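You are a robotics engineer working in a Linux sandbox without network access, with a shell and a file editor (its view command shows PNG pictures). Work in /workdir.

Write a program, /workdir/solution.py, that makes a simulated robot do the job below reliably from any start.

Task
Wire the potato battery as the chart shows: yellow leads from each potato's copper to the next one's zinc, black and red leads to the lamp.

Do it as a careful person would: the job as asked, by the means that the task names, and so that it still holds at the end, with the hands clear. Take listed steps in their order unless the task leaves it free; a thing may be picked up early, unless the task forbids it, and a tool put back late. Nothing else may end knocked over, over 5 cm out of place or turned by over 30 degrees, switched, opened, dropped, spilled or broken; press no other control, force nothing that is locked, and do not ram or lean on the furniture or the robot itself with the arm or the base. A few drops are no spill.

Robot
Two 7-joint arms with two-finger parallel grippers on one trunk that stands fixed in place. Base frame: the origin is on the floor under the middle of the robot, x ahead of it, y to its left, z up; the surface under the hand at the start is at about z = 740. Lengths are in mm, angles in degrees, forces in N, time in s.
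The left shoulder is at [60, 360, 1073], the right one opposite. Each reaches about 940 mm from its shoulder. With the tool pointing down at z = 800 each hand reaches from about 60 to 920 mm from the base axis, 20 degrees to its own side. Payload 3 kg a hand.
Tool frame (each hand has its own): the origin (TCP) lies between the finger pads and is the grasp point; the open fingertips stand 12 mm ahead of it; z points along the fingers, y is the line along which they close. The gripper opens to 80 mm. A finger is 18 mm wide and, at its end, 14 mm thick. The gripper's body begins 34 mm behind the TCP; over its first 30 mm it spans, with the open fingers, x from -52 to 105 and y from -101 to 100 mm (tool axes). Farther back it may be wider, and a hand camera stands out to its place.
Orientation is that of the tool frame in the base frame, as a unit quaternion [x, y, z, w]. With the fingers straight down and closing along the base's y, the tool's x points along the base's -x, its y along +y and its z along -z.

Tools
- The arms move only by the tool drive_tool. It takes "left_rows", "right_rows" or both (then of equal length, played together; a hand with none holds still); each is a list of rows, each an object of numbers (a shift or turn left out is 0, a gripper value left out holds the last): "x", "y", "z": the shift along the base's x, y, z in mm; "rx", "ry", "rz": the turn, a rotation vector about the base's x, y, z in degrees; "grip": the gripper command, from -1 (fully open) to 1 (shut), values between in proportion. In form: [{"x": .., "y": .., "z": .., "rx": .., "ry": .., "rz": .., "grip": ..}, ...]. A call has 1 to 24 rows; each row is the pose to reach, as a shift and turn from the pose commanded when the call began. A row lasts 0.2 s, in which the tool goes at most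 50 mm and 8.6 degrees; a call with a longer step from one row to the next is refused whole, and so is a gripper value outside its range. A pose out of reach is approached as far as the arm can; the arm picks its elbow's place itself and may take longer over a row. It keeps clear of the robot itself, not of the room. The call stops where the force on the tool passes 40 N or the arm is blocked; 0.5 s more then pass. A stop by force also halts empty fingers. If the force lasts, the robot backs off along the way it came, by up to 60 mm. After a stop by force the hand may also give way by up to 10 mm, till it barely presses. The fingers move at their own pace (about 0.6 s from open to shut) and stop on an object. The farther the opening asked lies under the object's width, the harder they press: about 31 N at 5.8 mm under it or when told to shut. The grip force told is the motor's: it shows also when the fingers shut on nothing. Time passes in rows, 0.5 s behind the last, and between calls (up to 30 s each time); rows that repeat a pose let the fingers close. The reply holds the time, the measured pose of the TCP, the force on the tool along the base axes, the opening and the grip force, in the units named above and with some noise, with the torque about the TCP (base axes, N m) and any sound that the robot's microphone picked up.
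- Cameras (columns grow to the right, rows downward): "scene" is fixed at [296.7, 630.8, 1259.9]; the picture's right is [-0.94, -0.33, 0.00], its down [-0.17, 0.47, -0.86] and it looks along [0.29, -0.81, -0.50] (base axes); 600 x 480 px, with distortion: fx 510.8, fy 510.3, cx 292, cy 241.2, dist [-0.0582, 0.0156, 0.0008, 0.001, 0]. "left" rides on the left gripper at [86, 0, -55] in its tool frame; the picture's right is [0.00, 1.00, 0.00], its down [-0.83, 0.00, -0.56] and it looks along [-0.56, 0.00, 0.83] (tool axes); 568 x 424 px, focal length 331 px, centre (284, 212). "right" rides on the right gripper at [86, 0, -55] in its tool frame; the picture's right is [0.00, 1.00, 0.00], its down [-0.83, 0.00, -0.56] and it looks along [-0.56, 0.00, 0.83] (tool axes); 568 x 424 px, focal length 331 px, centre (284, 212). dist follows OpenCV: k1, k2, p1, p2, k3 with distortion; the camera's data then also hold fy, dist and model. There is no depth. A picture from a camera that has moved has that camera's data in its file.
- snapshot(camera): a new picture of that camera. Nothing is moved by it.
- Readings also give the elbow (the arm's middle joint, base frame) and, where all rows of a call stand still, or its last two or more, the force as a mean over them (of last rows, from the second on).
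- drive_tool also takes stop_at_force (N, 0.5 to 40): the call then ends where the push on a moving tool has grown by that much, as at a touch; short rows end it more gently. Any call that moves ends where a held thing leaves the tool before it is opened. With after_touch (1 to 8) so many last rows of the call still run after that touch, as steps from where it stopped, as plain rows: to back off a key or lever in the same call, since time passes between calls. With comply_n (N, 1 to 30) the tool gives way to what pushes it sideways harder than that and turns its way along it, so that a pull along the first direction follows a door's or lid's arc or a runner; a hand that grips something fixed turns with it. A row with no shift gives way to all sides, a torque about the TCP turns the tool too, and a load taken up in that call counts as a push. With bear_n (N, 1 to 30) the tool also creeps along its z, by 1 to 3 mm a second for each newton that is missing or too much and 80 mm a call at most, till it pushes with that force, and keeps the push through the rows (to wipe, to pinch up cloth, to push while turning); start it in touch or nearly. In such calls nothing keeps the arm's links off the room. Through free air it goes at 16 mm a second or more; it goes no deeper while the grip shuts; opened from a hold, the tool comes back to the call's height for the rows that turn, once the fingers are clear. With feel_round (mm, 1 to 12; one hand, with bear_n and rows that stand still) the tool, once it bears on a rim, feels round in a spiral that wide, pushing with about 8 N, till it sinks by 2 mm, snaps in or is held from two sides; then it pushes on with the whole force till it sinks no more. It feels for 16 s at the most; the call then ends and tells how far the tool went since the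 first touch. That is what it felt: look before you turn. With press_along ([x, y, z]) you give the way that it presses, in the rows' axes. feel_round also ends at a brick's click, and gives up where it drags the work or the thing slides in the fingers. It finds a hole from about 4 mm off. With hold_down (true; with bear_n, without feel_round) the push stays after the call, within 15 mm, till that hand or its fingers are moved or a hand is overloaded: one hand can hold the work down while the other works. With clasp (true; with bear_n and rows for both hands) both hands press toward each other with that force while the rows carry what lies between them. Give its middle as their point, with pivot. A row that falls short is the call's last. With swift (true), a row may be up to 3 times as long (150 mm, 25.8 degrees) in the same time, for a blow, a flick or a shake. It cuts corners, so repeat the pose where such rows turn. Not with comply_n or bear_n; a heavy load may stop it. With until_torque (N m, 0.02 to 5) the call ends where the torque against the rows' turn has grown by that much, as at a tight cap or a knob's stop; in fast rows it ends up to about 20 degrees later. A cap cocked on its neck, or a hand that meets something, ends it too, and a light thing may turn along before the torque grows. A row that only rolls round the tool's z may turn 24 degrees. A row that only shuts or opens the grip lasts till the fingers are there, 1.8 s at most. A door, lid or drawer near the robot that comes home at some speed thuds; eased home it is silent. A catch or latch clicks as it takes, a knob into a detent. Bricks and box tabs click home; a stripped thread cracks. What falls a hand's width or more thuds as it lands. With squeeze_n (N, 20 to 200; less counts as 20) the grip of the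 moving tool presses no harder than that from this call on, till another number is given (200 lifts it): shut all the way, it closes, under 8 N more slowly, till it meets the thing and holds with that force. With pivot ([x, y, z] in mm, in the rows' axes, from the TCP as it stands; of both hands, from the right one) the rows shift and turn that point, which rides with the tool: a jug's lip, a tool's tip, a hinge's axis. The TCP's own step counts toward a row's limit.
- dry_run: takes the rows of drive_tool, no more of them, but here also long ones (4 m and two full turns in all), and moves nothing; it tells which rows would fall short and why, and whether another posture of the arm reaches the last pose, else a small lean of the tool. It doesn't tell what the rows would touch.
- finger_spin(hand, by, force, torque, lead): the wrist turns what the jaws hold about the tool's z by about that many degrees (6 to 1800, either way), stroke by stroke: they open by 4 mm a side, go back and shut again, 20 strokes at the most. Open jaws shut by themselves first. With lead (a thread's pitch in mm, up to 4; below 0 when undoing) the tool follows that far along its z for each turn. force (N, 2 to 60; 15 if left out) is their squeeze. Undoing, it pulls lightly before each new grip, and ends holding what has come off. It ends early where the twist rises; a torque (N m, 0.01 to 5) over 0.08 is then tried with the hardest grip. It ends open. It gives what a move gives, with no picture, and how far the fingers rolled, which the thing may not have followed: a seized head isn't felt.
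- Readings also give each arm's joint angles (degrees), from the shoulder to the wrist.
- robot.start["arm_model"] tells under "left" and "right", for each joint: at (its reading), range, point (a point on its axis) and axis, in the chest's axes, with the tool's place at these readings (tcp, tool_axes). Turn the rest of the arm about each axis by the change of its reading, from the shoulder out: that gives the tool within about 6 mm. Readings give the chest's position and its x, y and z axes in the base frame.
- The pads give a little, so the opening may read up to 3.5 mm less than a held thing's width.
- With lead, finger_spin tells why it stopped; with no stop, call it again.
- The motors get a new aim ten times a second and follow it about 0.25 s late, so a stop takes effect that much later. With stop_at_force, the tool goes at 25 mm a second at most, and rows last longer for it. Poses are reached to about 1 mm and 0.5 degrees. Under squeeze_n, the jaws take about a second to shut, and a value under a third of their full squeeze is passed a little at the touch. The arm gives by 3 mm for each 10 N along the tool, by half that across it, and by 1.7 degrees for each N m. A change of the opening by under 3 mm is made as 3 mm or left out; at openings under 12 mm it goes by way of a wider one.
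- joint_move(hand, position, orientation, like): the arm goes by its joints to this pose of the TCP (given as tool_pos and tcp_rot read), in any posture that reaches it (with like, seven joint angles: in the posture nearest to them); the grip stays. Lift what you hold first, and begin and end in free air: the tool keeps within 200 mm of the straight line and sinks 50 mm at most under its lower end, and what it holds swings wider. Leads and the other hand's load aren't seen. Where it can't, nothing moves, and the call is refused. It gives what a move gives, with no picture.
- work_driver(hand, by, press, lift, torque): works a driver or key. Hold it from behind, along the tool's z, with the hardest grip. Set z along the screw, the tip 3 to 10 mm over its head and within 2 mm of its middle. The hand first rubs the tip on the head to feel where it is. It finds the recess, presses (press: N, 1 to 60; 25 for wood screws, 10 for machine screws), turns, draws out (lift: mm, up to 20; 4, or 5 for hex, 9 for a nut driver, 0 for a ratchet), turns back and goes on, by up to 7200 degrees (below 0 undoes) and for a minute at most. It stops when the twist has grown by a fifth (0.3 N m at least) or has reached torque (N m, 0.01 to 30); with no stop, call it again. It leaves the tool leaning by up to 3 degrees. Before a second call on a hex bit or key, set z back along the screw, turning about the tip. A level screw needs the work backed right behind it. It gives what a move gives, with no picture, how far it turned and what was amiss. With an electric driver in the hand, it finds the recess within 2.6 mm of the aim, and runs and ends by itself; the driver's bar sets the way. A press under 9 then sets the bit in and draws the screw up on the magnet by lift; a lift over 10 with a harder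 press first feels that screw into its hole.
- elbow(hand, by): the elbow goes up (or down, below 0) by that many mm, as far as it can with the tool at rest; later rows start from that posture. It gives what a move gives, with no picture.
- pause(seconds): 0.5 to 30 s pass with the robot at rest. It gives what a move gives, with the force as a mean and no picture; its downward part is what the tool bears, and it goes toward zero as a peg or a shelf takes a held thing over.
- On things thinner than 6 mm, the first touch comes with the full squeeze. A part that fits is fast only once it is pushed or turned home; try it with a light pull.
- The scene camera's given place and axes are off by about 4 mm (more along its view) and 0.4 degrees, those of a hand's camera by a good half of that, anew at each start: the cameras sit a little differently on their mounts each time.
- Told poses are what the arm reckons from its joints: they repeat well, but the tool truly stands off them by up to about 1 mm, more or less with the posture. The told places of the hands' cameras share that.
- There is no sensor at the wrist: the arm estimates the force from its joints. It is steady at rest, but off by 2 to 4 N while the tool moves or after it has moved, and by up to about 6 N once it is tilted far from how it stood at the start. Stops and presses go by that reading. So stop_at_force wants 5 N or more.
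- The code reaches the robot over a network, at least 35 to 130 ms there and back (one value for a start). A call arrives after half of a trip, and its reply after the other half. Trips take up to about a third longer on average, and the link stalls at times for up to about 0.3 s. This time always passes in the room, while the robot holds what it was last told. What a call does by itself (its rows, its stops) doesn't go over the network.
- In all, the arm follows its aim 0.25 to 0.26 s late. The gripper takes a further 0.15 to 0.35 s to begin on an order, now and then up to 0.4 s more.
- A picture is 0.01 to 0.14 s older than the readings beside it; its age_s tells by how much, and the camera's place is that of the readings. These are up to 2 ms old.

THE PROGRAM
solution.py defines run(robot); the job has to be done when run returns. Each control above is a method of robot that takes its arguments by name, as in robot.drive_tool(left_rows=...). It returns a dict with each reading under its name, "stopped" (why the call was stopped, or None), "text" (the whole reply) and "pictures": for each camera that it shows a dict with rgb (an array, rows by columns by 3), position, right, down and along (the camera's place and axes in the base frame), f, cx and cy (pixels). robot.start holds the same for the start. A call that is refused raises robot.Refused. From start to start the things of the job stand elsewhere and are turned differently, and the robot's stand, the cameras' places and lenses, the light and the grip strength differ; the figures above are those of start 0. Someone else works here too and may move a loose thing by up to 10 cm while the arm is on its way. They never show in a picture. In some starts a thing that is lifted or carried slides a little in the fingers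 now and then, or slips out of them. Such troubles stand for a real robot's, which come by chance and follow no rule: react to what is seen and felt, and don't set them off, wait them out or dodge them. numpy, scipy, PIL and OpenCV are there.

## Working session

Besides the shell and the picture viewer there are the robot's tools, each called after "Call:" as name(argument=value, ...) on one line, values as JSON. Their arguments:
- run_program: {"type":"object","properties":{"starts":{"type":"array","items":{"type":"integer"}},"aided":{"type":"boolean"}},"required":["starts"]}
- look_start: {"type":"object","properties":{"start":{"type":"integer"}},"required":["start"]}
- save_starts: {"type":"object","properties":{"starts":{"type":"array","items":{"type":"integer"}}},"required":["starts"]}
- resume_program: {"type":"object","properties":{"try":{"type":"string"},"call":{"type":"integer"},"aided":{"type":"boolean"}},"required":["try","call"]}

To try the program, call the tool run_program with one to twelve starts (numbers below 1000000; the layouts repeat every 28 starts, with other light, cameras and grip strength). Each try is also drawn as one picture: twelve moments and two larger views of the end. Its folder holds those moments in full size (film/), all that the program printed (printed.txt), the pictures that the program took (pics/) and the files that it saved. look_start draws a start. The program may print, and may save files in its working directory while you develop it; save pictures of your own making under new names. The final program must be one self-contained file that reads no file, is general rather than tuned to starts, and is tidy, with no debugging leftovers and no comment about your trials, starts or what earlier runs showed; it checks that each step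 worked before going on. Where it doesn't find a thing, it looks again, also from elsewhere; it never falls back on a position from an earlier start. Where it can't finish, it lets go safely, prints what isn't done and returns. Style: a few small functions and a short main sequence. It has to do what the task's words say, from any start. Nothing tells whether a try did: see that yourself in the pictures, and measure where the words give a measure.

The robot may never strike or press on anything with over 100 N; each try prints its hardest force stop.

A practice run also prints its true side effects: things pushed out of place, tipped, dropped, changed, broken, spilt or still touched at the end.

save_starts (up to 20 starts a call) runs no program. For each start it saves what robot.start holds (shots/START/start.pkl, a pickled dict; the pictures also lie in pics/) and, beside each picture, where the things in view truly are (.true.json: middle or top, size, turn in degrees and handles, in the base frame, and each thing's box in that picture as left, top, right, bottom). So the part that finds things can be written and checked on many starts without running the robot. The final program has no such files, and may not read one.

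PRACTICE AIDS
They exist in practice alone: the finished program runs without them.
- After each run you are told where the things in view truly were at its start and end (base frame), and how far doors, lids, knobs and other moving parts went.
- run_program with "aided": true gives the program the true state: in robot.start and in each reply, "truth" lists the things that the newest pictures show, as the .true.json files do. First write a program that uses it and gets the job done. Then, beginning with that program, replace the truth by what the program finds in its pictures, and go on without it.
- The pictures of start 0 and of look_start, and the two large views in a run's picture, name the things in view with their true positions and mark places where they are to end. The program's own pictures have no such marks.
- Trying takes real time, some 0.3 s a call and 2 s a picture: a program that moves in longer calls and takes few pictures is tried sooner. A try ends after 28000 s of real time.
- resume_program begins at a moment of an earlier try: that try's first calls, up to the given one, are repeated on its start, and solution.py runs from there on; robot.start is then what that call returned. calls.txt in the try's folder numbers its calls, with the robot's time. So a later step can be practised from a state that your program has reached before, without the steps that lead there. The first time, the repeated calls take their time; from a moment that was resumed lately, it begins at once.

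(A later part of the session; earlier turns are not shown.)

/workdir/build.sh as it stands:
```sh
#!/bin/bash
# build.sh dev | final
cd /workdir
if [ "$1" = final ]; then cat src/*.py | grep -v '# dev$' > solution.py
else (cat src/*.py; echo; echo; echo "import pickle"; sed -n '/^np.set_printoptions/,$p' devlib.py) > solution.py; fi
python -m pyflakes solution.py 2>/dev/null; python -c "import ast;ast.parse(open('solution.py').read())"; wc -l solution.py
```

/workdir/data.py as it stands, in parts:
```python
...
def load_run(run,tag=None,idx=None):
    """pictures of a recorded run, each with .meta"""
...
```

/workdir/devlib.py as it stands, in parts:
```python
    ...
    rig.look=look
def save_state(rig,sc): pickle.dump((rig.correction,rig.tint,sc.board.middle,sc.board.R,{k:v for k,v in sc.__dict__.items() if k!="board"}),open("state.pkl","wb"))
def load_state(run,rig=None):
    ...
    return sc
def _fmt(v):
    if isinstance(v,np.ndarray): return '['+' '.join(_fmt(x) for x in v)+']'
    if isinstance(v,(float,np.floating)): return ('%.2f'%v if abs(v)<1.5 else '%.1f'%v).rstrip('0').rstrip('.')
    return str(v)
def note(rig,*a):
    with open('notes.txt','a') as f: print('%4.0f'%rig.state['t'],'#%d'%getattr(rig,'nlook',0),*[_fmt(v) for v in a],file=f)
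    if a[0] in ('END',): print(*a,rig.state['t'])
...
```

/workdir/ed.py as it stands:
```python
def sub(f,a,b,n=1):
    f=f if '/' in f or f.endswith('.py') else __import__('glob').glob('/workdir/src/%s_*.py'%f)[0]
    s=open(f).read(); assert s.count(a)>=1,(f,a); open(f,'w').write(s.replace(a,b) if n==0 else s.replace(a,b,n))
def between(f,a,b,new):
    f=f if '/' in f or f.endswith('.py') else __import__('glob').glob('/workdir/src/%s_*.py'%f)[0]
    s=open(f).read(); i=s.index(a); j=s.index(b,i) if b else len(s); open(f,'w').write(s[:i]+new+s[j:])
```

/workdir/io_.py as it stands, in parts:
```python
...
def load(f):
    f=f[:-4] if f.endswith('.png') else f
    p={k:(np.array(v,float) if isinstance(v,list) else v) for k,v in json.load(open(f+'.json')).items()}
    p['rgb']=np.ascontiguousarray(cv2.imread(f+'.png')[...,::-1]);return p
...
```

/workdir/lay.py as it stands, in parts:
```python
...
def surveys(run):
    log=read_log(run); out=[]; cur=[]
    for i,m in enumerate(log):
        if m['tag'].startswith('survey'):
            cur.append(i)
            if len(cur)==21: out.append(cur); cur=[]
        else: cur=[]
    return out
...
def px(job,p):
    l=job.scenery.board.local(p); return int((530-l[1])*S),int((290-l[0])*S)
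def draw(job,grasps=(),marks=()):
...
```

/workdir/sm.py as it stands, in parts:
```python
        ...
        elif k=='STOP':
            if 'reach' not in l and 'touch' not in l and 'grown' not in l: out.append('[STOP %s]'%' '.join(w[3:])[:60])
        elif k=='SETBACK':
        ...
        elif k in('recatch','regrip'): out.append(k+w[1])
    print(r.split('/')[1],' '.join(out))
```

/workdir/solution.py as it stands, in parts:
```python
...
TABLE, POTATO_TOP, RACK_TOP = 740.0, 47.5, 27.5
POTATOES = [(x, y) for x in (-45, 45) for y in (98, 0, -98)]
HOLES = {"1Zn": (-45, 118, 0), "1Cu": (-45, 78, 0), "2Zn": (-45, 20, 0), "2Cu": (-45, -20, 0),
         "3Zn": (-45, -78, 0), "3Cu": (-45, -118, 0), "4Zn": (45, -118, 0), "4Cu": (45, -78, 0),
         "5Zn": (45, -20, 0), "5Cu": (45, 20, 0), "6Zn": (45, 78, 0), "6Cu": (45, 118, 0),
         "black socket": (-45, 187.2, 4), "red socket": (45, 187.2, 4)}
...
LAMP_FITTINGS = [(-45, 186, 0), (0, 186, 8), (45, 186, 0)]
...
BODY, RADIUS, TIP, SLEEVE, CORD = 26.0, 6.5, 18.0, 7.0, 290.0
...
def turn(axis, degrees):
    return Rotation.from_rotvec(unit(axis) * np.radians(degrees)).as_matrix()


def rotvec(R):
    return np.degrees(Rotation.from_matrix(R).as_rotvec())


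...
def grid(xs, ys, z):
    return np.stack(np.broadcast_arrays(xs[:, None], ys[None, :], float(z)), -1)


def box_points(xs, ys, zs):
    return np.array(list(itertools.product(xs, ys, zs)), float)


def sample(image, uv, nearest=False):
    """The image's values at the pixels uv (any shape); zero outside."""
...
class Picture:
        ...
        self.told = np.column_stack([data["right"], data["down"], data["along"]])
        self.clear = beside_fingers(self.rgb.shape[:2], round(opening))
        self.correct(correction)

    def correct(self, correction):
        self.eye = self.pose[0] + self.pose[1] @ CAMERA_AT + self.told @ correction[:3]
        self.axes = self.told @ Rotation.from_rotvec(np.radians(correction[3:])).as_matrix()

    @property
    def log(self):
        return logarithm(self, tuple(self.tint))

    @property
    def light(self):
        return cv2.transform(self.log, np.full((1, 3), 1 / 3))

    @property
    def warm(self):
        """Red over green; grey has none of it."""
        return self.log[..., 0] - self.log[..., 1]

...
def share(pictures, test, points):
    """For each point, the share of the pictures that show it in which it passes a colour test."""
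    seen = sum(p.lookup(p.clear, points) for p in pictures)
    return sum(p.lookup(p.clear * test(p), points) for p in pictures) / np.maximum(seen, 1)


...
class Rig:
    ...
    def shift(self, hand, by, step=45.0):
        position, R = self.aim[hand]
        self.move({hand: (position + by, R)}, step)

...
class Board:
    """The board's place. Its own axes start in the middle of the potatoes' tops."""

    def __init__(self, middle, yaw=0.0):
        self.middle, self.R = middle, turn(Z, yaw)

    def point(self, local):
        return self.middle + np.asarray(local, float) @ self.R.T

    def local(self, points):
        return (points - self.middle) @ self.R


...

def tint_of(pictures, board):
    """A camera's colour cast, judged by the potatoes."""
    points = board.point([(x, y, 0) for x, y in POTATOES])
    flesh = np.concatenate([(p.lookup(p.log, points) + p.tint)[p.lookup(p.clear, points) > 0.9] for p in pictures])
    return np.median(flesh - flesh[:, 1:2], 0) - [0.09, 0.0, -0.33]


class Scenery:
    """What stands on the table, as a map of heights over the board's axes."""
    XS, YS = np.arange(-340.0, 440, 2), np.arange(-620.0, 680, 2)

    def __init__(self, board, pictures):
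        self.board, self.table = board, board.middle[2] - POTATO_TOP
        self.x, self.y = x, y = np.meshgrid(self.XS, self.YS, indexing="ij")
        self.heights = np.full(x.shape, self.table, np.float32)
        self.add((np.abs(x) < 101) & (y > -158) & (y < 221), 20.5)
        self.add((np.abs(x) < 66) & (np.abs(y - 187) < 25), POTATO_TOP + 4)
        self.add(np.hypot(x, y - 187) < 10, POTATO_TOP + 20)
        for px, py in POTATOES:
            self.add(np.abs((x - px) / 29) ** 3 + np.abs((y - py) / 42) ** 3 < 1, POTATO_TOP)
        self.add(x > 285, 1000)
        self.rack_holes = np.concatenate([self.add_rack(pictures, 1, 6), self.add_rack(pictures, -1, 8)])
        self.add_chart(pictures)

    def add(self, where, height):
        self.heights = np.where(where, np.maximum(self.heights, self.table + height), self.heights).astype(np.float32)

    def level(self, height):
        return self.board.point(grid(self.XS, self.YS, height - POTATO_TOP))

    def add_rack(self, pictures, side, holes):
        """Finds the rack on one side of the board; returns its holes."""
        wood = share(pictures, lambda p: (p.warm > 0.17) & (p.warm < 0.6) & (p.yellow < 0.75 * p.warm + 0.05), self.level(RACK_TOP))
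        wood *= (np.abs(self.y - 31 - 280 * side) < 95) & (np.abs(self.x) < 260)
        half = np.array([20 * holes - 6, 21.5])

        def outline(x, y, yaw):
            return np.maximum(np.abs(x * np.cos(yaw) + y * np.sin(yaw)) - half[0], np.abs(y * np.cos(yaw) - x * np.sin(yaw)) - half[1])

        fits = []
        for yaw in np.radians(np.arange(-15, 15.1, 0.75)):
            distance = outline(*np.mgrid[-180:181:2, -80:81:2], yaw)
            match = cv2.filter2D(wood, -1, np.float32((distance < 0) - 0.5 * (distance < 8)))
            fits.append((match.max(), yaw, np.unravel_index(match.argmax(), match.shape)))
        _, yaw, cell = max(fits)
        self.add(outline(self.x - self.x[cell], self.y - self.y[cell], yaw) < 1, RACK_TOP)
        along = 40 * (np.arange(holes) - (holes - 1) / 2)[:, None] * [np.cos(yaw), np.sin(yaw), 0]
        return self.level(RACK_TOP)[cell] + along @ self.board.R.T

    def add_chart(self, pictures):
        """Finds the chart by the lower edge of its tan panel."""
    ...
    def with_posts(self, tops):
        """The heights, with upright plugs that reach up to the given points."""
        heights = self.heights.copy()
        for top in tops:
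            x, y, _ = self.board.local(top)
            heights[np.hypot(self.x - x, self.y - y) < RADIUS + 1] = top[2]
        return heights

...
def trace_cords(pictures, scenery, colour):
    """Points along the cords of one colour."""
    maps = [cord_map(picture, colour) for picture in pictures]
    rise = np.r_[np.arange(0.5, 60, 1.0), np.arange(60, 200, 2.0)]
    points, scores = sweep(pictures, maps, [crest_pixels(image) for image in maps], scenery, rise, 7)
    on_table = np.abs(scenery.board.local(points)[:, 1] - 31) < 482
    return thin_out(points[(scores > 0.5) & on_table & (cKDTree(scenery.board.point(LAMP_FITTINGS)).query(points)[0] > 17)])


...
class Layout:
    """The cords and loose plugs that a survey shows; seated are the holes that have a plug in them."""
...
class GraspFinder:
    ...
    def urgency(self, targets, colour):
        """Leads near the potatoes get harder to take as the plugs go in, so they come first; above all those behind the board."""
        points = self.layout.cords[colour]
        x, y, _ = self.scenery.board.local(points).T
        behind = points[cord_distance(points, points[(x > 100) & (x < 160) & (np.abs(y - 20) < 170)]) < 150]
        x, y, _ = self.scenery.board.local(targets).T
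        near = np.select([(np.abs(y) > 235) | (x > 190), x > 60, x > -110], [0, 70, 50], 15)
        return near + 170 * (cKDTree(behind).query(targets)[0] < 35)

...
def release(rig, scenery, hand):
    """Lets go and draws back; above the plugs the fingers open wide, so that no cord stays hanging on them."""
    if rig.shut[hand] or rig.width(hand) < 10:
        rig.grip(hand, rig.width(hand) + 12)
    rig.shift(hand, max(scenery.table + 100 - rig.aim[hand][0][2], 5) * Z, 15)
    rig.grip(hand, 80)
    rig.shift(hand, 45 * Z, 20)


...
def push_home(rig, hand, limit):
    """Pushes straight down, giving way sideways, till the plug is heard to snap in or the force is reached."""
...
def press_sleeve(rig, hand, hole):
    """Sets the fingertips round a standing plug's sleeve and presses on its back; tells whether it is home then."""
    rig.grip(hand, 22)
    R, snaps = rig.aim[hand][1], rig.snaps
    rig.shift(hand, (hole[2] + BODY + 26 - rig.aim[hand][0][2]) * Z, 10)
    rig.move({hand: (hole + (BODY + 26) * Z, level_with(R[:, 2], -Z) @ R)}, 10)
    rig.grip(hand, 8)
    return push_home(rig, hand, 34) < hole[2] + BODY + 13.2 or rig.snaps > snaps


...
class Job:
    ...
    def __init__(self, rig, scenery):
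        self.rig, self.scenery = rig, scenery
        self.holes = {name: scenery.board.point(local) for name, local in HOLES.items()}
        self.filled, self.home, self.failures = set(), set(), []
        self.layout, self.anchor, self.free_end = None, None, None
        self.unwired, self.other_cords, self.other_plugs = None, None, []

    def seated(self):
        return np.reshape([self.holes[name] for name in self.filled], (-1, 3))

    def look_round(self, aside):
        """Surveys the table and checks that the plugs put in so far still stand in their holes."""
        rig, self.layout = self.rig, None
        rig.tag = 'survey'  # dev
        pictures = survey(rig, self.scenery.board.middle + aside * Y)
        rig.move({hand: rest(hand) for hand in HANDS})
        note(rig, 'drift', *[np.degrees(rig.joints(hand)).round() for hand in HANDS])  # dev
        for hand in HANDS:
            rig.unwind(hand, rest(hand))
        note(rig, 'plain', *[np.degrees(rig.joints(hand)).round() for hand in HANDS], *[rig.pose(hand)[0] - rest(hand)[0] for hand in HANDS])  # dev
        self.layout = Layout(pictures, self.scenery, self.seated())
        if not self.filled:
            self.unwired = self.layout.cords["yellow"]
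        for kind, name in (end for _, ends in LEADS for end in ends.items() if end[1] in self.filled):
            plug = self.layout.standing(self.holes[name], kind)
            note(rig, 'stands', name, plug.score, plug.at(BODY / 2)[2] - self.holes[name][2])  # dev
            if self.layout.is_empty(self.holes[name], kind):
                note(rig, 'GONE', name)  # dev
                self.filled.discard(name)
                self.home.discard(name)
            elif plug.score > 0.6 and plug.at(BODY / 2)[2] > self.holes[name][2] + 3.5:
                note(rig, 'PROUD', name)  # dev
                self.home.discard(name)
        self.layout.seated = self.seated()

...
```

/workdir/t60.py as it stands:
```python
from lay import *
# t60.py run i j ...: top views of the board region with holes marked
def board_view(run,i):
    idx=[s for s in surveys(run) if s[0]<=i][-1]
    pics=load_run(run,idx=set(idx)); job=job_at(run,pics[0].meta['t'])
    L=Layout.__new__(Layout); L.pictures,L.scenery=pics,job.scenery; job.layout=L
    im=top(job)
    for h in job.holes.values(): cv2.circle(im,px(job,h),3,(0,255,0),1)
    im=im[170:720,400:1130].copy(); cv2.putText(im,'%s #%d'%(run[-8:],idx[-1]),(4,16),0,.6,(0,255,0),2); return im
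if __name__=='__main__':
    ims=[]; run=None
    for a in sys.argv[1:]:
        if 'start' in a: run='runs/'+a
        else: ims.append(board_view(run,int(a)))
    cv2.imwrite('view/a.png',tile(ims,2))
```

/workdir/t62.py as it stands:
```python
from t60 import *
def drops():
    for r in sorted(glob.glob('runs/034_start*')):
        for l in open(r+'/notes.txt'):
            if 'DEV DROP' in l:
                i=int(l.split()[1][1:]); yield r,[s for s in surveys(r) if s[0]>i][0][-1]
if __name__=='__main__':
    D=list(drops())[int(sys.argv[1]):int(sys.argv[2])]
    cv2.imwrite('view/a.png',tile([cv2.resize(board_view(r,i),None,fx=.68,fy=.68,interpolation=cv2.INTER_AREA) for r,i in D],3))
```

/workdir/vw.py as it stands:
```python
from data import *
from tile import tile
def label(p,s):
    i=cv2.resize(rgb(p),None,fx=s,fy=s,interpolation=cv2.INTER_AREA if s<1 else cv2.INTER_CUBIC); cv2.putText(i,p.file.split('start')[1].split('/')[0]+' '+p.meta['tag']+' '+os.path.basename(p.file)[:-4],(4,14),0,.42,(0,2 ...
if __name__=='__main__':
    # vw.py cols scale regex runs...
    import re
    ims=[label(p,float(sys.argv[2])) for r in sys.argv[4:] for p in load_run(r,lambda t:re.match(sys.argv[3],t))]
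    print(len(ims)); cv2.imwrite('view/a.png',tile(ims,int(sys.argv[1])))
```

View /workdir/view/a.png

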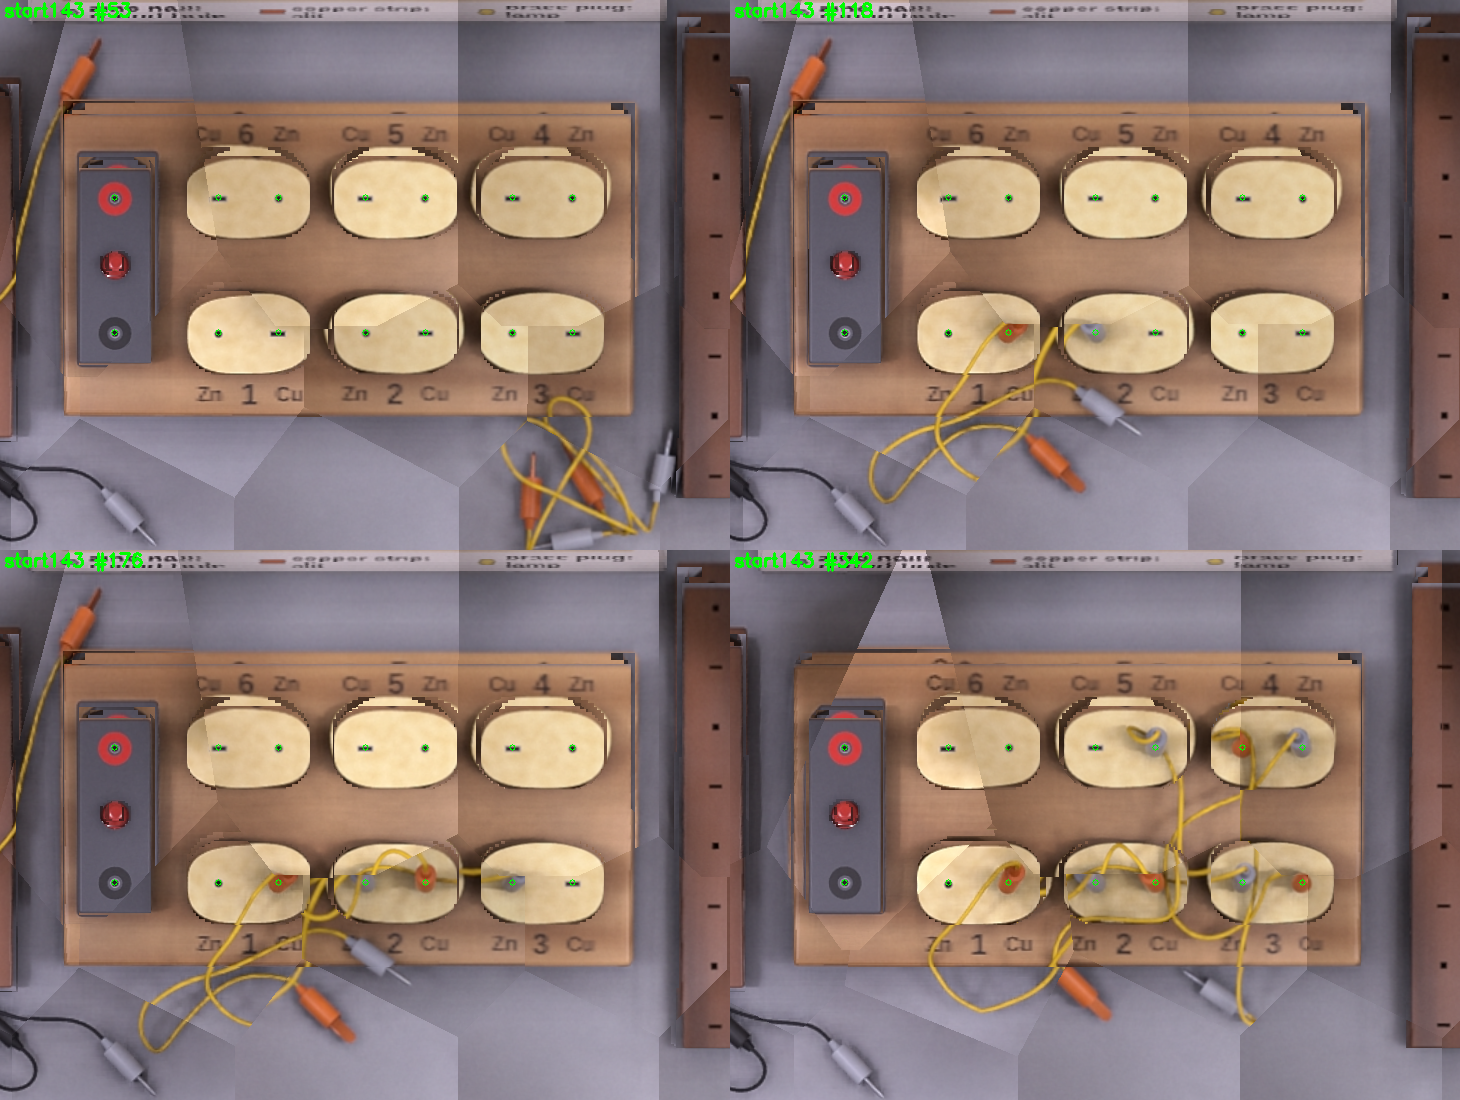

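```bash
cd /workdir && cat > /tmp/e.py <<'EOF'
from ed import *
import re,glob
sub('30','''    def __init__(self, middle, yaw=0.0):
        self.middle, self.R = middle, turn(Z, yaw)
''','''    def __init__(self, middle, yaw=0.0):
        self.middle, self.yaw, self.R = middle, yaw, turn(Z, yaw)
''')
sub('30','''def tint_of(''','''def follow_board(pictures, board):
    """The board's place by the outlines of its potatoes; it is light and may have been pushed aside."""
    steps, bearings = np.arange(-260.0, 260), np.radians(np.arange(5, 360, 10))
    seen = cv2.GaussianBlur(share(pictures, is_potato, board.point(grid(steps, steps, 0))), (0, 0), 2.0)
    rim = np.column_stack([np.cos(bearings), np.sin(bearings)])
    rim = rim / (np.abs(rim) ** 2.6).sum(1, keepdims=True) ** (1 / 2.6)
    rings = np.array(POTATOES)[:, None, None] + rim * (np.array([27.5, 41]) + np.array([-7, -2, 2, 7])[:, None, None])

    def misfit(guess):
        points = guess[:2] + rings @ turn(Z, guess[2])[:2, :2].T
        return sample(seen, points[..., ::-1] - steps[0]).mean((0, 2)) @ [-1, -1, 1, 1]

    guess = min(box_points(range(-60, 61, 6), range(-60, 61, 6), range(-21, 22, 3)), key=misfit)
    fit = optimize.minimize(misfit, guess, method="Nelder-Mead", options={"initial_simplex": guess + np.r_[[[0, 0, 0]], 2 * np.eye(3)]})
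    follow_board.last = fit.x, fit.fun  # dev
    moved = np.linalg.norm(fit.x[:2]) + 2 * abs(fit.x[2]) > 2 and fit.fun < -0.8
    return Board(board.point([*fit.x[:2], 0]), board.yaw + fit.x[2]) if moved else board


def tint_of(''')
between('30','class Scenery:','    def add(self','''class Scenery:
    """What stands on the table, as a map of heights; its axes are those that the board had at first."""
    XS, YS = np.arange(-340.0, 440, 2), np.arange(-620.0, 680, 2)

    def __init__(self, board, pictures):
        self.point, self.local, self.table = board.point, board.local, board.middle[2] - POTATO_TOP
        self.x, self.y = np.meshgrid(self.XS, self.YS, indexing="ij")
        self.heights = np.full(self.x.shape, self.table, np.float32)
        self.add(self.x > 285, 1000)
        self.rack_holes = np.concatenate([self.add_rack(pictures, 1, 6), self.add_rack(pictures, -1, 8)])
        self.add_chart(pictures)
        self.without_board = self.heights
        self.place(board)

    def place(self, board):
        self.board, self.heights = board, self.without_board
        x, y, _ = np.moveaxis(board.local(self.level(0)), -1, 0)
        self.add((np.abs(x) < 101) & (y > -158) & (y < 221), 20.5)
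        self.add((np.abs(x) < 66) & (np.abs(y - 187) < 25), POTATO_TOP + 4)
        self.add(np.hypot(x, y - 187) < 10, POTATO_TOP + 20)
        for px, py in POTATOES:
            self.add(np.abs((x - px) / 29) ** 3 + np.abs((y - py) / 42) ** 3 < 1, POTATO_TOP)

''')
sub('30','return self.board.point(grid(self.XS','return self.point(grid(self.XS')
sub('30','return self.level(RACK_TOP)[cell] + along @ self.board.R.T','return self.point([self.x[cell], self.y[cell], RACK_TOP - POTATO_TOP] + along)')
sub('30','self.board.local(','self.local(',0)
for f in ('40','70','75'):
    f=glob.glob('src/%s_*.py'%f)[0]; s=open(f).read()
    s=s.replace('scenery.board.local(','scenery.local(').replace('scenery.board.point(','scenery.point(').replace('scenery.point(LAMP_FITTINGS)','scenery.board.point(LAMP_FITTINGS)'); open(f,'w').write(s)
sub('75','''    rig.shift(hand, max(scenery.table + 100 - rig.aim[hand][0][2], 5) * Z, 15)
''','''    across_rows = abs(rig.aim[hand][1][:, 1] @ scenery.board.R[:, 0]) > 0.92
    rig.shift(hand, max(scenery.table + (100 if across_rows else 120) - rig.aim[hand][0][2], 5) * Z, 15)
''')
sub('85','''    return push_home(rig, hand, 34) < hole[2] + BODY + 13.2 or rig.snaps > snaps''','''    return 7 < push_home(rig, hand, 34) - hole[2] - BODY < 13.2 or rig.snaps > snaps''')
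sub('95','''        self.holes = {name: scenery.board.point(local) for name, local in HOLES.items()}
''','')
sub('95','''    def seated(self):''','''    @property
    def holes(self):
        return {name: self.scenery.board.point(local) for name, local in HOLES.items()}

    def seated(self):''')
sub('95','''        self.layout = Layout(pictures''','''        self.scenery.place(follow_board(pictures, self.scenery.board))
        note(rig, 'board', *follow_board.last)  # dev
        self.layout = Layout(pictures''')
sub('95','self.scenery.board.local(','self.scenery.local(',0)
between('devlib.py','def save_state','def _fmt','''def save_state(rig,sc): pickle.dump((rig.correction,rig.tint,sc.board.middle,sc.board.R,{k:v for k,v in sc.__dict__.items() if k not in("board","point","local")}),open("state.pkl","wb"))
def load_state(run,rig=None):
    c,t,m,R,d=pickle.load(open(run+"/state.pkl","rb")); sc=Scenery.__new__(Scenery); sc.__dict__.update(d); sc.board=Board(m,rotvec(R)[2]); sc.point,sc.local=sc.board.point,sc.board.local
    if 'without_board' not in d: sc.without_board=np.where((np.abs(sc.x)<102)&(sc.y>-159)&(sc.y<222),sc.table,sc.heights).astype(np.float32)
    if rig: rig.correction,rig.tint=c,t
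    return sc
''')
EOF
python /tmp/e.py && ./build.sh dev && grep -n "scenery.board" solution.py | cut -c1-130 && cat > t63.py <<'EOF'
from lay import *
import time
for run,ids in (('140',(53,349,633,668)),('147',(53,167,191,256)),('141',(162,186,649)),('149',(53,275,470)),('150',(53,520)),('155',(53,500)),('160',(53,540)),('167',(53,300)),('153',(53,400)),('144',(53,357)),('143',(53,342,549)),('151',(53,))):
    run='runs/034_start'+run; S=surveys(run); sc=load_state(run)
    for i in ids:
        idx=[s for s in S if s[0]<=i][-1]; pics=load_run(run,idx=set(idx)); t=time.process_time(); b=follow_board(pics,sc.board)
        print(run[-3:],idx[-1],*follow_board.last,b is not sc.board,'%.1f s'%(time.process_time()-t),end=' | ')
    print()
EOF
python t63.py | sed 's/\(\.[0-9][0-9]\)[0-9]*/\1/g'
```

```text
2050 solution.py
636:    return thin_out(points[(scores > 0.5) & on_table & (cKDTree(scenery.board.point(LAMP_FITTINGS)).query(points)[0] > 17)])
963:        known = [plug.middle for plug in self.plugs] + [*(self.seated + 8 * Z), *(self.seated + 20 * Z), *self.scenery.board.p
1332:    across_rows = abs(rig.aim[hand][1][:, 1] @ scenery.board.R[:, 0]) > 0.92
1375:    return np.array([np.clip(scenery.board.middle[0] + 40, 510, 580), 70 * SIDE[hand], scenery.table + 590])
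1385:    return scenery.board.R @ frame(-Z, SIDE[hand] * Y)
1602:    across, along, _ = R @ held.strip @ scenery.board.R
1631:    find, (position, R), findings = find_hole if scenery.board.local(hole)[1] < 150 else find_socket, rig.aim[hand], [hole]
1748:        return {name: self.scenery.board.point(local) for name, local in HOLES.items()}
1757:        pictures = survey(rig, self.scenery.board.middle + aside * Y)
1763:        self.scenery.place(follow_board(pictures, self.scenery.board))
1844:        if os.path.exists('/workdir/DROP') and len(self.filled) in ((3, 11), (7, 13), (5, 9))[int(scenery.board.middle[0]) % 
140 53 [-0.31 -0.28  0.12] -1.58 False 1.0 s | 140 349 [-0.23 -0.09  0.1 ] -1.39 False 1.0 s | 140 633 [-0.06 -0.02  0.04] -1.31 False 0.9 s | 140 668 [ 1.67 -6.35 -1.63] -1.29 True 0.9 s | 
147 53 [-0.48 -0.34  0.02] -1.57 False 1.0 s | 147 167 [-0.47 -0.17  0.04] -1.51 False 1.0 s | 147 191 [-21.61 -17.95   9.23] -1.45 True 0.9 s | 147 256 [-21.59 -17.98   9.24] -1.42 True 0.9 s | 
141 162 [-0.25 -0.06  0.04] -1.47 False 0.9 s | 141 186 [-0.95  0.23 -0.  ] -1.43 False 1.0 s | 141 649 [-0.56  0.28 -0.12] -1.09 False 0.9 s | 
149 53 [-0.47 -0.17  0.05] -1.58 False 0.8 s | 149 275 [-0.48 -0.47  0.02] -1.45 False 0.8 s | 149 470 [-0.36 -0.5   0.07] -1.29 False 0.8 s | 
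150 53 [-0.49 -0.13  0.04] -1.58 False 0.9 s | 150 534 [-1.12 -0.04 -0.18] -0.96 False 0.8 s | 
155 53 [-0.56 -0.13  0.04] -1.57 False 0.8 s | 155 497 [-0.23  0.27 -0.14] -1.31 False 0.8 s | 
160 53 [-0.39 -0.11  0.06] -1.57 False 0.8 s | 160 538 [-0.44 -0.01  0.06] -1.33 False 0.8 s | 
167 53 [-0.56 -0.13 -0.03] -1.05 False 0.9 s | 167 315 [-0.5  -0.46 -0.03] -0.79 False 0.8 s | 
153 53 [-0.45 -0.11 -0.  ] -1.57 False 0.9 s | 153 403 [-0.02 -1.26 -0.1 ] -1.49 False 1.0 s | 
144 53 [-0.44 -0.2   0.04] -1.58 False 1.0 s | 144 357 [-0.31 -0.19  0.08] -1.35 False 1.1 s | 
143 53 [-0.36 -0.39 -0.  ] -1.54 False 0.9 s | 143 342 [-0.19 -0.22  0.11] -1.33 False 0.9 s | 143 549 [ 0.31  0.04 -0.14] -1.18 False 0.9 s | 
151 53 [-0.17 -0.5   0.04] -1.55 False 1.0 s | 
```

```bash
cd /workdir && python - <<'EOF'
from ed import *
sub('30','fit.fun < -0.8','fit.fun < -0.6')
EOF
python t62.py 11 20
```

```text
(no output)
```

View /workdir/view/a.png

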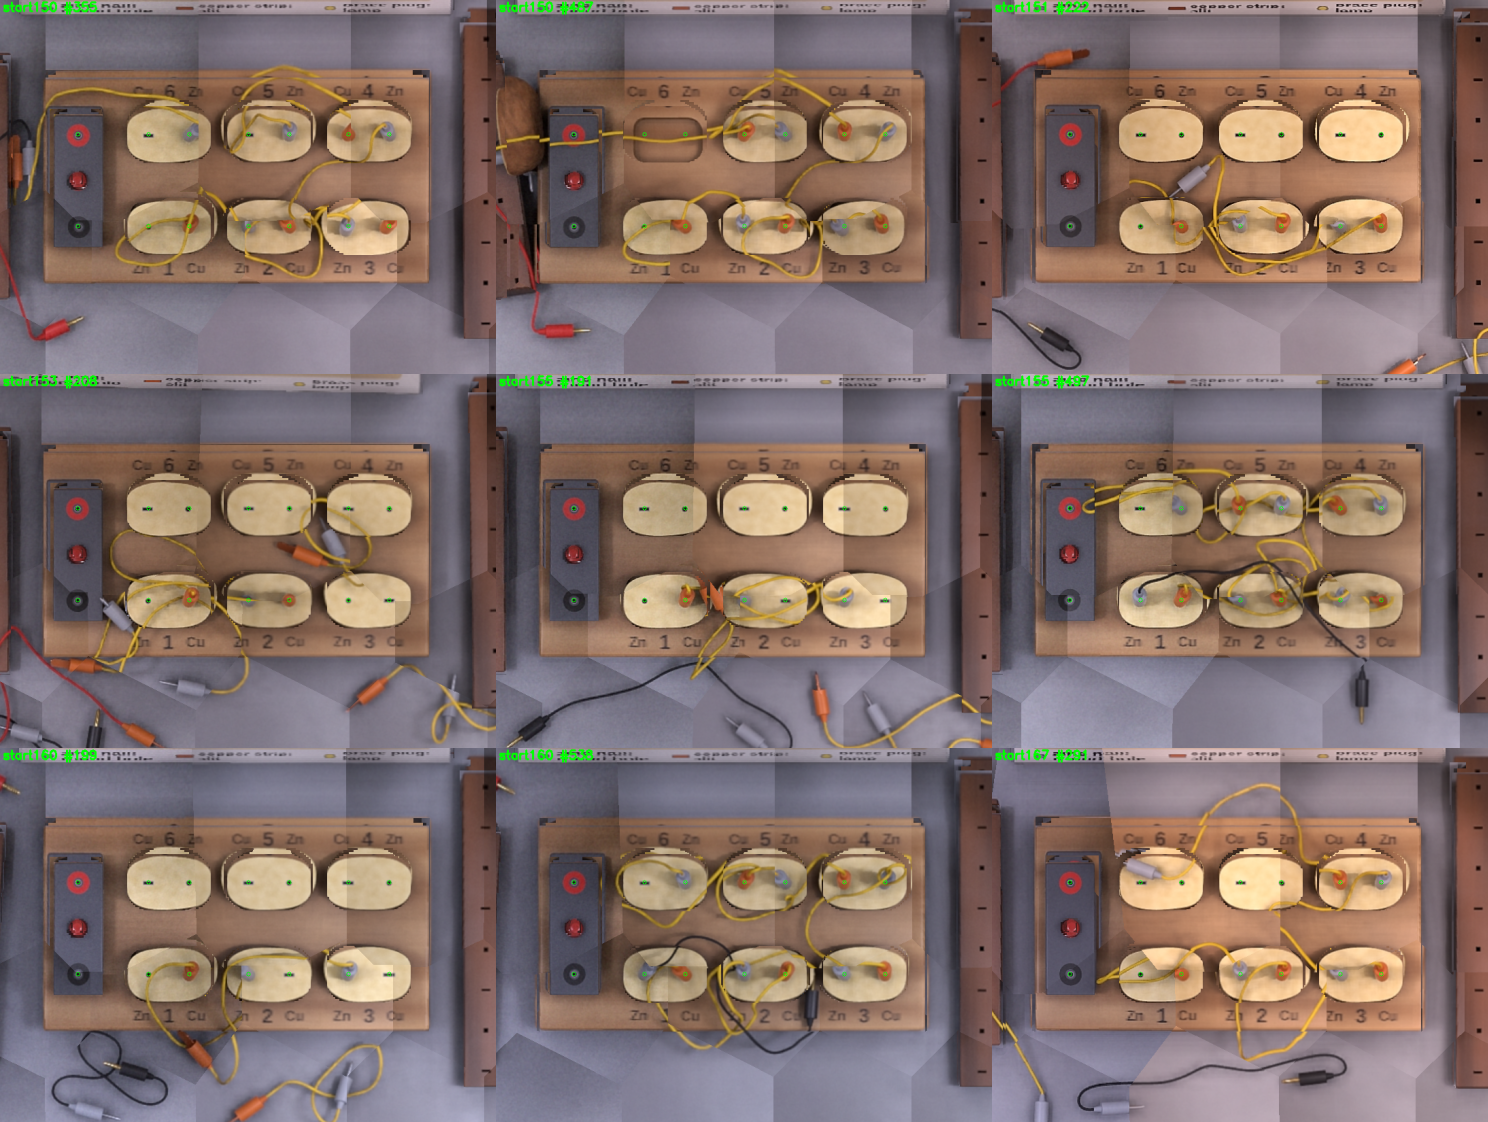

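```bash
cd /workdir && python - <<'EOF'
import re
s=open('sm.py').read()
s=s.replace("out.append('[STOP %s]'%' '.join(w[3:])[:60])","out.append('[F]' if 'changed' in l else '[STOP %s]'%' '.join(w[7:])[:40])")
s=s.replace("    print(r.split('/')[1],' '.join(out))","    t=' '.join(out); t=re.sub(r'(\\[#\\d+ no way was found to take hol\\] ?){2,}','[no way xN] ',t).replace('free plug has to be laid dow','relay').replace('SOUND heard: ','')\n    print(r.split('/')[1],t)")
open('sm.py','w').write(s)
EOF
python sm.py 034 144 150 151 153 155 160 167 | cut -c1-170 | awk '/^034/{n=0} {n++; if(n<=15) print}'
```

```text
034_start144 
 105#53 yR zin[59 -213 -8] [#63 thud] 1Cu 2Zn 
 382#108 yR [77 -155 -18] 3Zn 2Cu 
 673#166 yR cop[-150 137 -41] 4Zn [#193 thud] [#193 DEV DROP] 
 920#216 yL cop[123 29 -41] ns 3Cu 
 1101#249 yR [-114 -219 -11] 4Cu 5Zn 
 1396#308 yL [128 361 -46] 6Zn [#334 thud] [#334 DEV DROP] 
 1637#357 yR cop[80 -53 -10] [#358 fingers missed their aim (th] [#360 thud] 
 1719#381 yL cop[-8 -84 -14] [F] [F] [#382 pop] [#382 relay] [F] 
 1818#405 yL cop[-87 30 -13] [#406 pop] [#409 plug has slid too far in fin] [F] [#411 pop] [#411 thud, thud] [#432 GONE 2Cu] [#432 GONE 6Zn] 
 1961#432 yR [-35 -5 43] [#433 relay] [F] [#456 GONE 2Zn] 
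 2067#456 yL [-145 26 -19] [#457 relay] [F] [#480 GONE 4Zn] 
 2184#480 yL [-128 103 -2] [F] [#481 hand met something above lea] [#504 PROUD 1Cu] [#504 no way was found to take hol] [#527 PROUD 1Cu] [no way xN] 
 2452#573 yL zin[-56 182 10] [#574 fingers missed their aim (th] [#597 PROUD 1Cu] [#597 no way was found to take hol] [#620 PROUD 1Cu] [#620 no way was found to take hol]
 2658#643 yL zin[-143 327 -41] [F] [#644 hand met something above lea] [#667 PROUD 1Cu] 
034_start150 
 102#53 yR [110 -231 -13] 1Cu 2Zn 
 398#111 yR [-21 -187 -17] 2Cu 3Zn 
 676#166 yR [-85 -330 -40] 4Zn [#193 thud] [#193 DEV DROP] 
 916#216 yL cop[27 26 9] [#227 pop] 3Cu 
 1076#249 yR [-187 -70 -14] 5Zn 4Cu 
 1371#305 yR [-113 306 -18] 6Zn [#332 thud] [#332 DEV DROP] 
 1620#355 yL cop[18 248 -39] [#356 lead is no longer where it w] 
 1697#379 yL [4 238 -13] [#380 relay] [F] [#382 pop] [#394 thud] [#403 GONE 6Zn] 
 1816#403 yR [34 24 16] [F] [#406 lead got caught or slipped a] 
 1906#429 yR [-83 234 42] 5Cu [#464 thud] [#464 DEV DROP] 
 2181#487 yL [29 233 19] [#488 relay] [STOP (left hand): the held thing left the too] [no way xN] [#881 END 9]
034_start151 
 99#53 yR [-106 26 -16] [#57 thud] ns 2Zn 1Cu 
 394#112 yR [-164 -30 -30] 2Cu 3Zn 
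 685#171 yR [-73 297 -18] [#181 thud] 3Cu [#199 thud] [#199 DEV DROP] 
 919#222 yL zin[-6 74 -12] [STOP (left hand): the held thing left the too] [#226 plug slipped from fingers] 
 1053#249 yL zin[-193 -99 -41] [#250 fingers missed their aim (th] [#273 no way was found to take hol] 
 1196#296 yR zin[-179 -206 -41] [F] [#297 relay] 
 1316#320 yL zin[-108 -11 -41] [STOP (left hand): the force on the tool passe] [#321 fingers met something] 
 1404#344 yL zin[-125 -4 -38] [F] [#348 plug slipped from fingers] [F] 
 1540#371 yL zin[-110 -36 -41] [#372 relay] 
 1649#395 yL zin[-194 -173 -35] [#396 fingers missed their aim (th] 
 1735#419 yL [-154 -167 -27] [#420 relay] [F] 
 1852#443 yL zin[-103 -130 -41] [#444 fingers missed their aim (th] [#467 GONE 1Cu] [#467 GONE 2Zn] [#467 GONE 2Cu] [#467 GONE 3Zn] [#467 GONE 3Cu] 
 1939#467 yR cop[-145 -157 -41] [STOP (right hand): the force on the tool pass] [#517 move fell short (stopped in ] 
 2227#540 yL [-42 9 35] [F] [#542 pop] [#542 lead got caught or slipped a] 
034_start153 
 99#53 yR [134 -112 -18] [#63 thud] 2Zn ns [STOP (right hand): the held thing left the to] ns [#88 UNSNAPPED 1Cu] [#109 PROUD 1Cu] 
 464#130 yR [-103 155 -21] [F] [F] [#133 lead got caught or slipped a] 
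 557#156 yR [-100 -79 -20] [F] 2Cu [#185 thud] [#185 DEV DROP] 
 771#208 yL zin[-59 150 -2] [#209 fingers missed their aim (th] 
 861#232 yL [-101 144 -7] [#233 relay] [F] 
 985#256 yL zin[-130 77 -38] [#257 relay] [F] [#259 thud] 
 1094#280 yL zin[-153 -55 -36] [F] [#284 plug has slid too far in fin] [F] 
 1225#307 yR zin[8 -61 -11] [F] [#308 relay] [F] 
 1336#331 yL zin[-137 -73 -41] [F] [#332 hand met something above lea] 
 1420#355 yL zin[-137 -72 -41] [F] [#356 hand met something above lea] 
 1504#379 yL zin[-136 -72 -41] [F] [#380 hand met something above lea] 
 1585#403 yL zin[-136 -72 -41] [F] [#404 hand met something above lea] 
 1667#427 yL [-109 -99 -27] [#428 relay] [F] 
 1778#451 yL [-125 -43 -22] [#452 relay] [F] [#475 no way was found to take hol] 
034_start155 
 97#53 yR [-37 -191 -19] [#59 no plug was seen hanging cle] 
 241#82 yL cop[-163 317 -41] 2Zn 1Cu 
 522#141 yR cop[-104 -370 -41] 3Zn [#168 thud] [#168 DEV DROP] 
 755#191 yR [-101 59 10] [#192 relay] [F] 
 867#215 yR cop[-164 -90 -41] 2Cu 
 1022#248 yR cop[-189 -228 -41] 4Zn 3Cu 
 1326#308 yR cop[-28 -397 -41] [#314 another lead hangs on this o] 
 1473#337 yR [-42 -250 -3] 4Cu 5Zn 
 1744#392 yR [-39 -366 -44] 5Cu 6Zn 
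 2013#450 bL bla[-171 228 -41] 1Zn [#474 thud] [#474 DEV DROP] 
 2235#497 bL bla[-147 -99 -41] [STOP (right hand): the force on the tool pass] [#501 move fell short (stopped in ] 
 2373#524 bL bla[-137 92 -41] black 
 2518#553 rL [-40 364 -29] red 6Cu [#612 END 14]
034_start160 
 94#53 yR [140 -138 -38] [#65 no plug was seen hanging cle] 
 271#88 yR [-38 -185 -18] 1Cu 2Zn 
 574#149 yR cop[-173 238 -41] 3Zn [#176 DEV DROP] 
 807#199 yL [-147 32 -21] [#200 relay] [F] 
 916#223 yL cop[-140 -121 -41] [#233 plug slipped in fingers] [F] 
 1074#256 yL [-127 -117 -32] [#257 relay] 
 1184#280 yL cop[-180 -27 -41] 2Cu 
 1338#316 yR cop[-91 -28 -11] 4Zn 3Cu 
 1616#375 yR [176 -234 -35] 5Zn 4Cu 
 1879#433 yR [-9 -347 -32] 6Zn 5Cu 
 2148#491 bL [-153 102 -43] 1Zn [#515 thud] [#515 DEV DROP] [no way xN] [#931 END 11]
034_start167 
 98#53 yR cop[119 -323 -41] 2Zn 1Cu 
 378#111 yR [-108 -137 2] 2Cu 3Zn 
 648#170 yR [-180 -171 -37] 4Zn 3Cu 
 949#233 yR [-108 -189 -15] 4Cu [#268 thud] [#268 DEV DROP] 
 1178#291 yR [114 43 -31] [#292 relay] [#315 GONE 4Zn] [#315 no way was found to take hol] 
 1335#338 yL zin[-136 -41 -41] [#339 fingers missed their aim (th] [no way xN] [#801 END 6]
```

```bash
cd /workdir && grep " free " runs/034_start160/notes.txt | sed -n '6,7p' | cut -c1-150; grep " free " runs/034_start167/notes.txt | sed -n '2,5p' | cut -c1-150; grep " free " runs/034_start140/notes.txt | sed -n '3,5p' | cut -c1-150;  python t60.py 034_start167 315 338 034_start150 379 403
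```

```text
1184 #280 free [212 -210 -40] 1.02 yellow 537.4 [-33 -366 -42] 1 yellow 498.5 [-173 -34 -41] 1.06 yellow -213.2 [-89 -27 -9] 1.04 yellow -206.2
1335 #338 free [-134 -50 -47] 0.71 yellow -133
1312 #321 free [37 -7 7] 0.78 yellow -170.5
2441 #585 free [57 37 11] 0.81 red -228.1
2479 #586 SETBACK the free plug has to be laid down afresh
```

View /workdir/view/a.png

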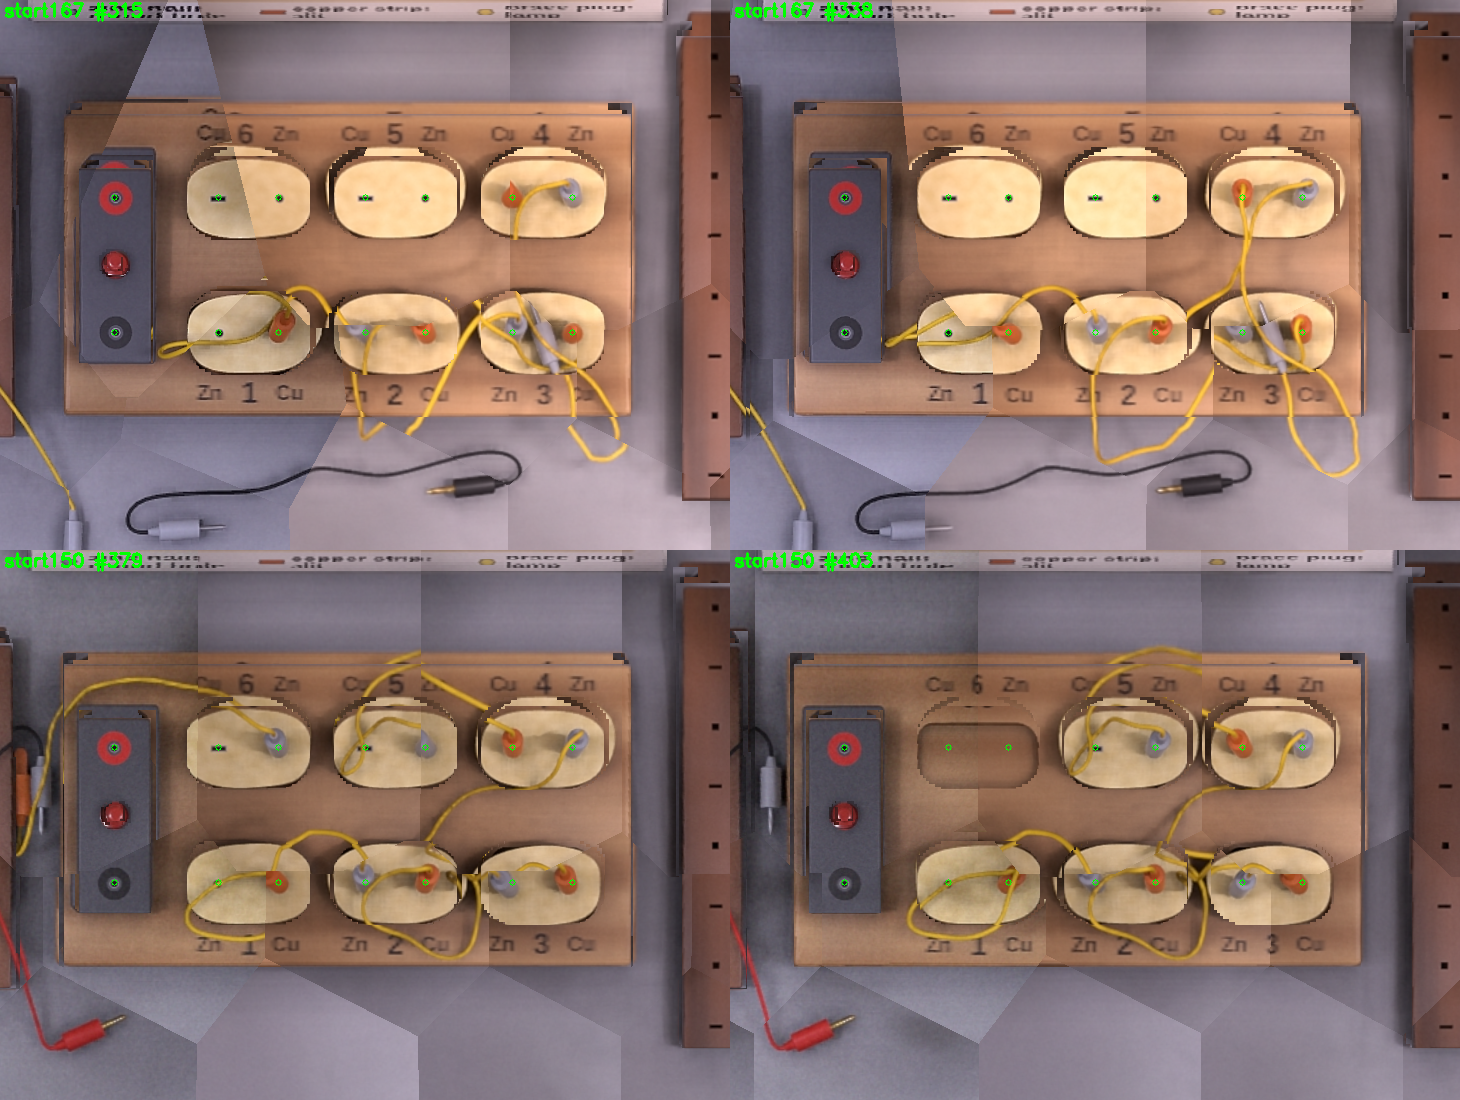

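```bash
cd /workdir && python - <<'EOF'
import glob,collections,numpy as np
S=collections.defaultdict(list)
for f in glob.glob('runs/032_start*/notes.txt')+['runs/034_start%d/notes.txt'%k for k in (149,155,160,167)]:
    for l in open(f):
        w=l.split()
        if len(w)>4 and w[2]=='stands': S[w[3][1:] if w[3][0].isdigit() else w[3]].append((float(w[-2]),float(w[-1]),f[14:17],w[1],w[3]))
for k,v in S.items():
    a=np.array([x[:2] for x in v]); print(k,len(v),np.percentile(a[:,0],[0,1,5,50]),np.percentile(a[:,1],[0,5,50,95,100]),sorted(v)[:3]); print('   proud',[x for x in v if x[0]>.55 and x[1]>2.5][:6])
EOF
sed -n '/^ 3[0-4][0-9] /p;/^ 4[0-6][0-9] /p' runs/034_start153/notes.txt | grep -v "drift\|plain" | cut -c1-140
```

```text
Cu 831 [0.38  0.769 0.82  0.92 ] [-2. -2. -1.  1.  3.] [(0.38, -2.0, '112', '#397', '1Cu'), (0.74, 0.0, '131', '#515', '2Cu'), (0.75, -1.0, '131', '#407', '2Cu')]
   proud [(0.99, 3.0, '117', '#611', '6Cu')]
Zn 872 [0.4    0.43   0.4755 0.61  ] [-2. -2. -1.  1.  2.] [(0.4, -2.0, '167', '#315', '4Zn'), (0.41, -1.0, '167', '#233', '3Zn'), (0.41, 0.0, '167', '#170', '3Zn')]
   proud []
black 51 [0.63 0.64 0.66 0.7 ] [-2. -2. -1.  1.  2.] [(0.63, 0.0, '130', '#489', 'black'), (0.65, -2.0, '114', '#454', 'black'), (0.65, -1.0, '130', '#434', 'black')]
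   proud []
red 36 [0.71   0.7135 0.7275 0.74  ] [-1.  0.  0.  1.  2.] [(0.71, 1.0, '129', '#631', 'red'), (0.72, 0.0, '120', '#494', 'red'), (0.73, -1.0, '131', '#515', 'red')]
   proud []
 301 #87 probe 6 3.6 0 [0.2 -3.1 5.9]
 302 #87 probe 8 4.5 0 [-0.2 -2.9 7.8]
 303 #87 probe 8 5.4 5 [-1.5 -2.5 6.4]
 304 #87 probe 10 5.9 5 [-3.1 -1.6 8.1]
 305 #87 probe 12 7.4 5 [-3.6 -2.4 10.4]
 310 #87 push False 815.3 [-2.7 -2.9 23.6]
 311 #87 eased -0.2 [2.2 2.7 3.5]
 324 #87 STOP stopped in row 1 (right hand): the held thing left the tool; the comma [-2.1 0.7 -1.9] [3.6 1.7 -0.4]
 324 #87 push False 830.6 [3.6 1.7 -0.4]
 325 #87 eased -0.2 [2.4 0.8 4.8]
 330 #88 UNSNAPPED 1Cu
 414 #109 push True 825.7 [-2.1 0.4 20.3]
 415 #109 eased 0.2 [-1.8 -0.4 4]
 464 #130 stands 1Cu 0.92 -1
 464 #130 stands 2Zn 0.64 -1
 464 #130 GRASP yellow right ['right'] None [-103 155 -21] -19.6 o13
```

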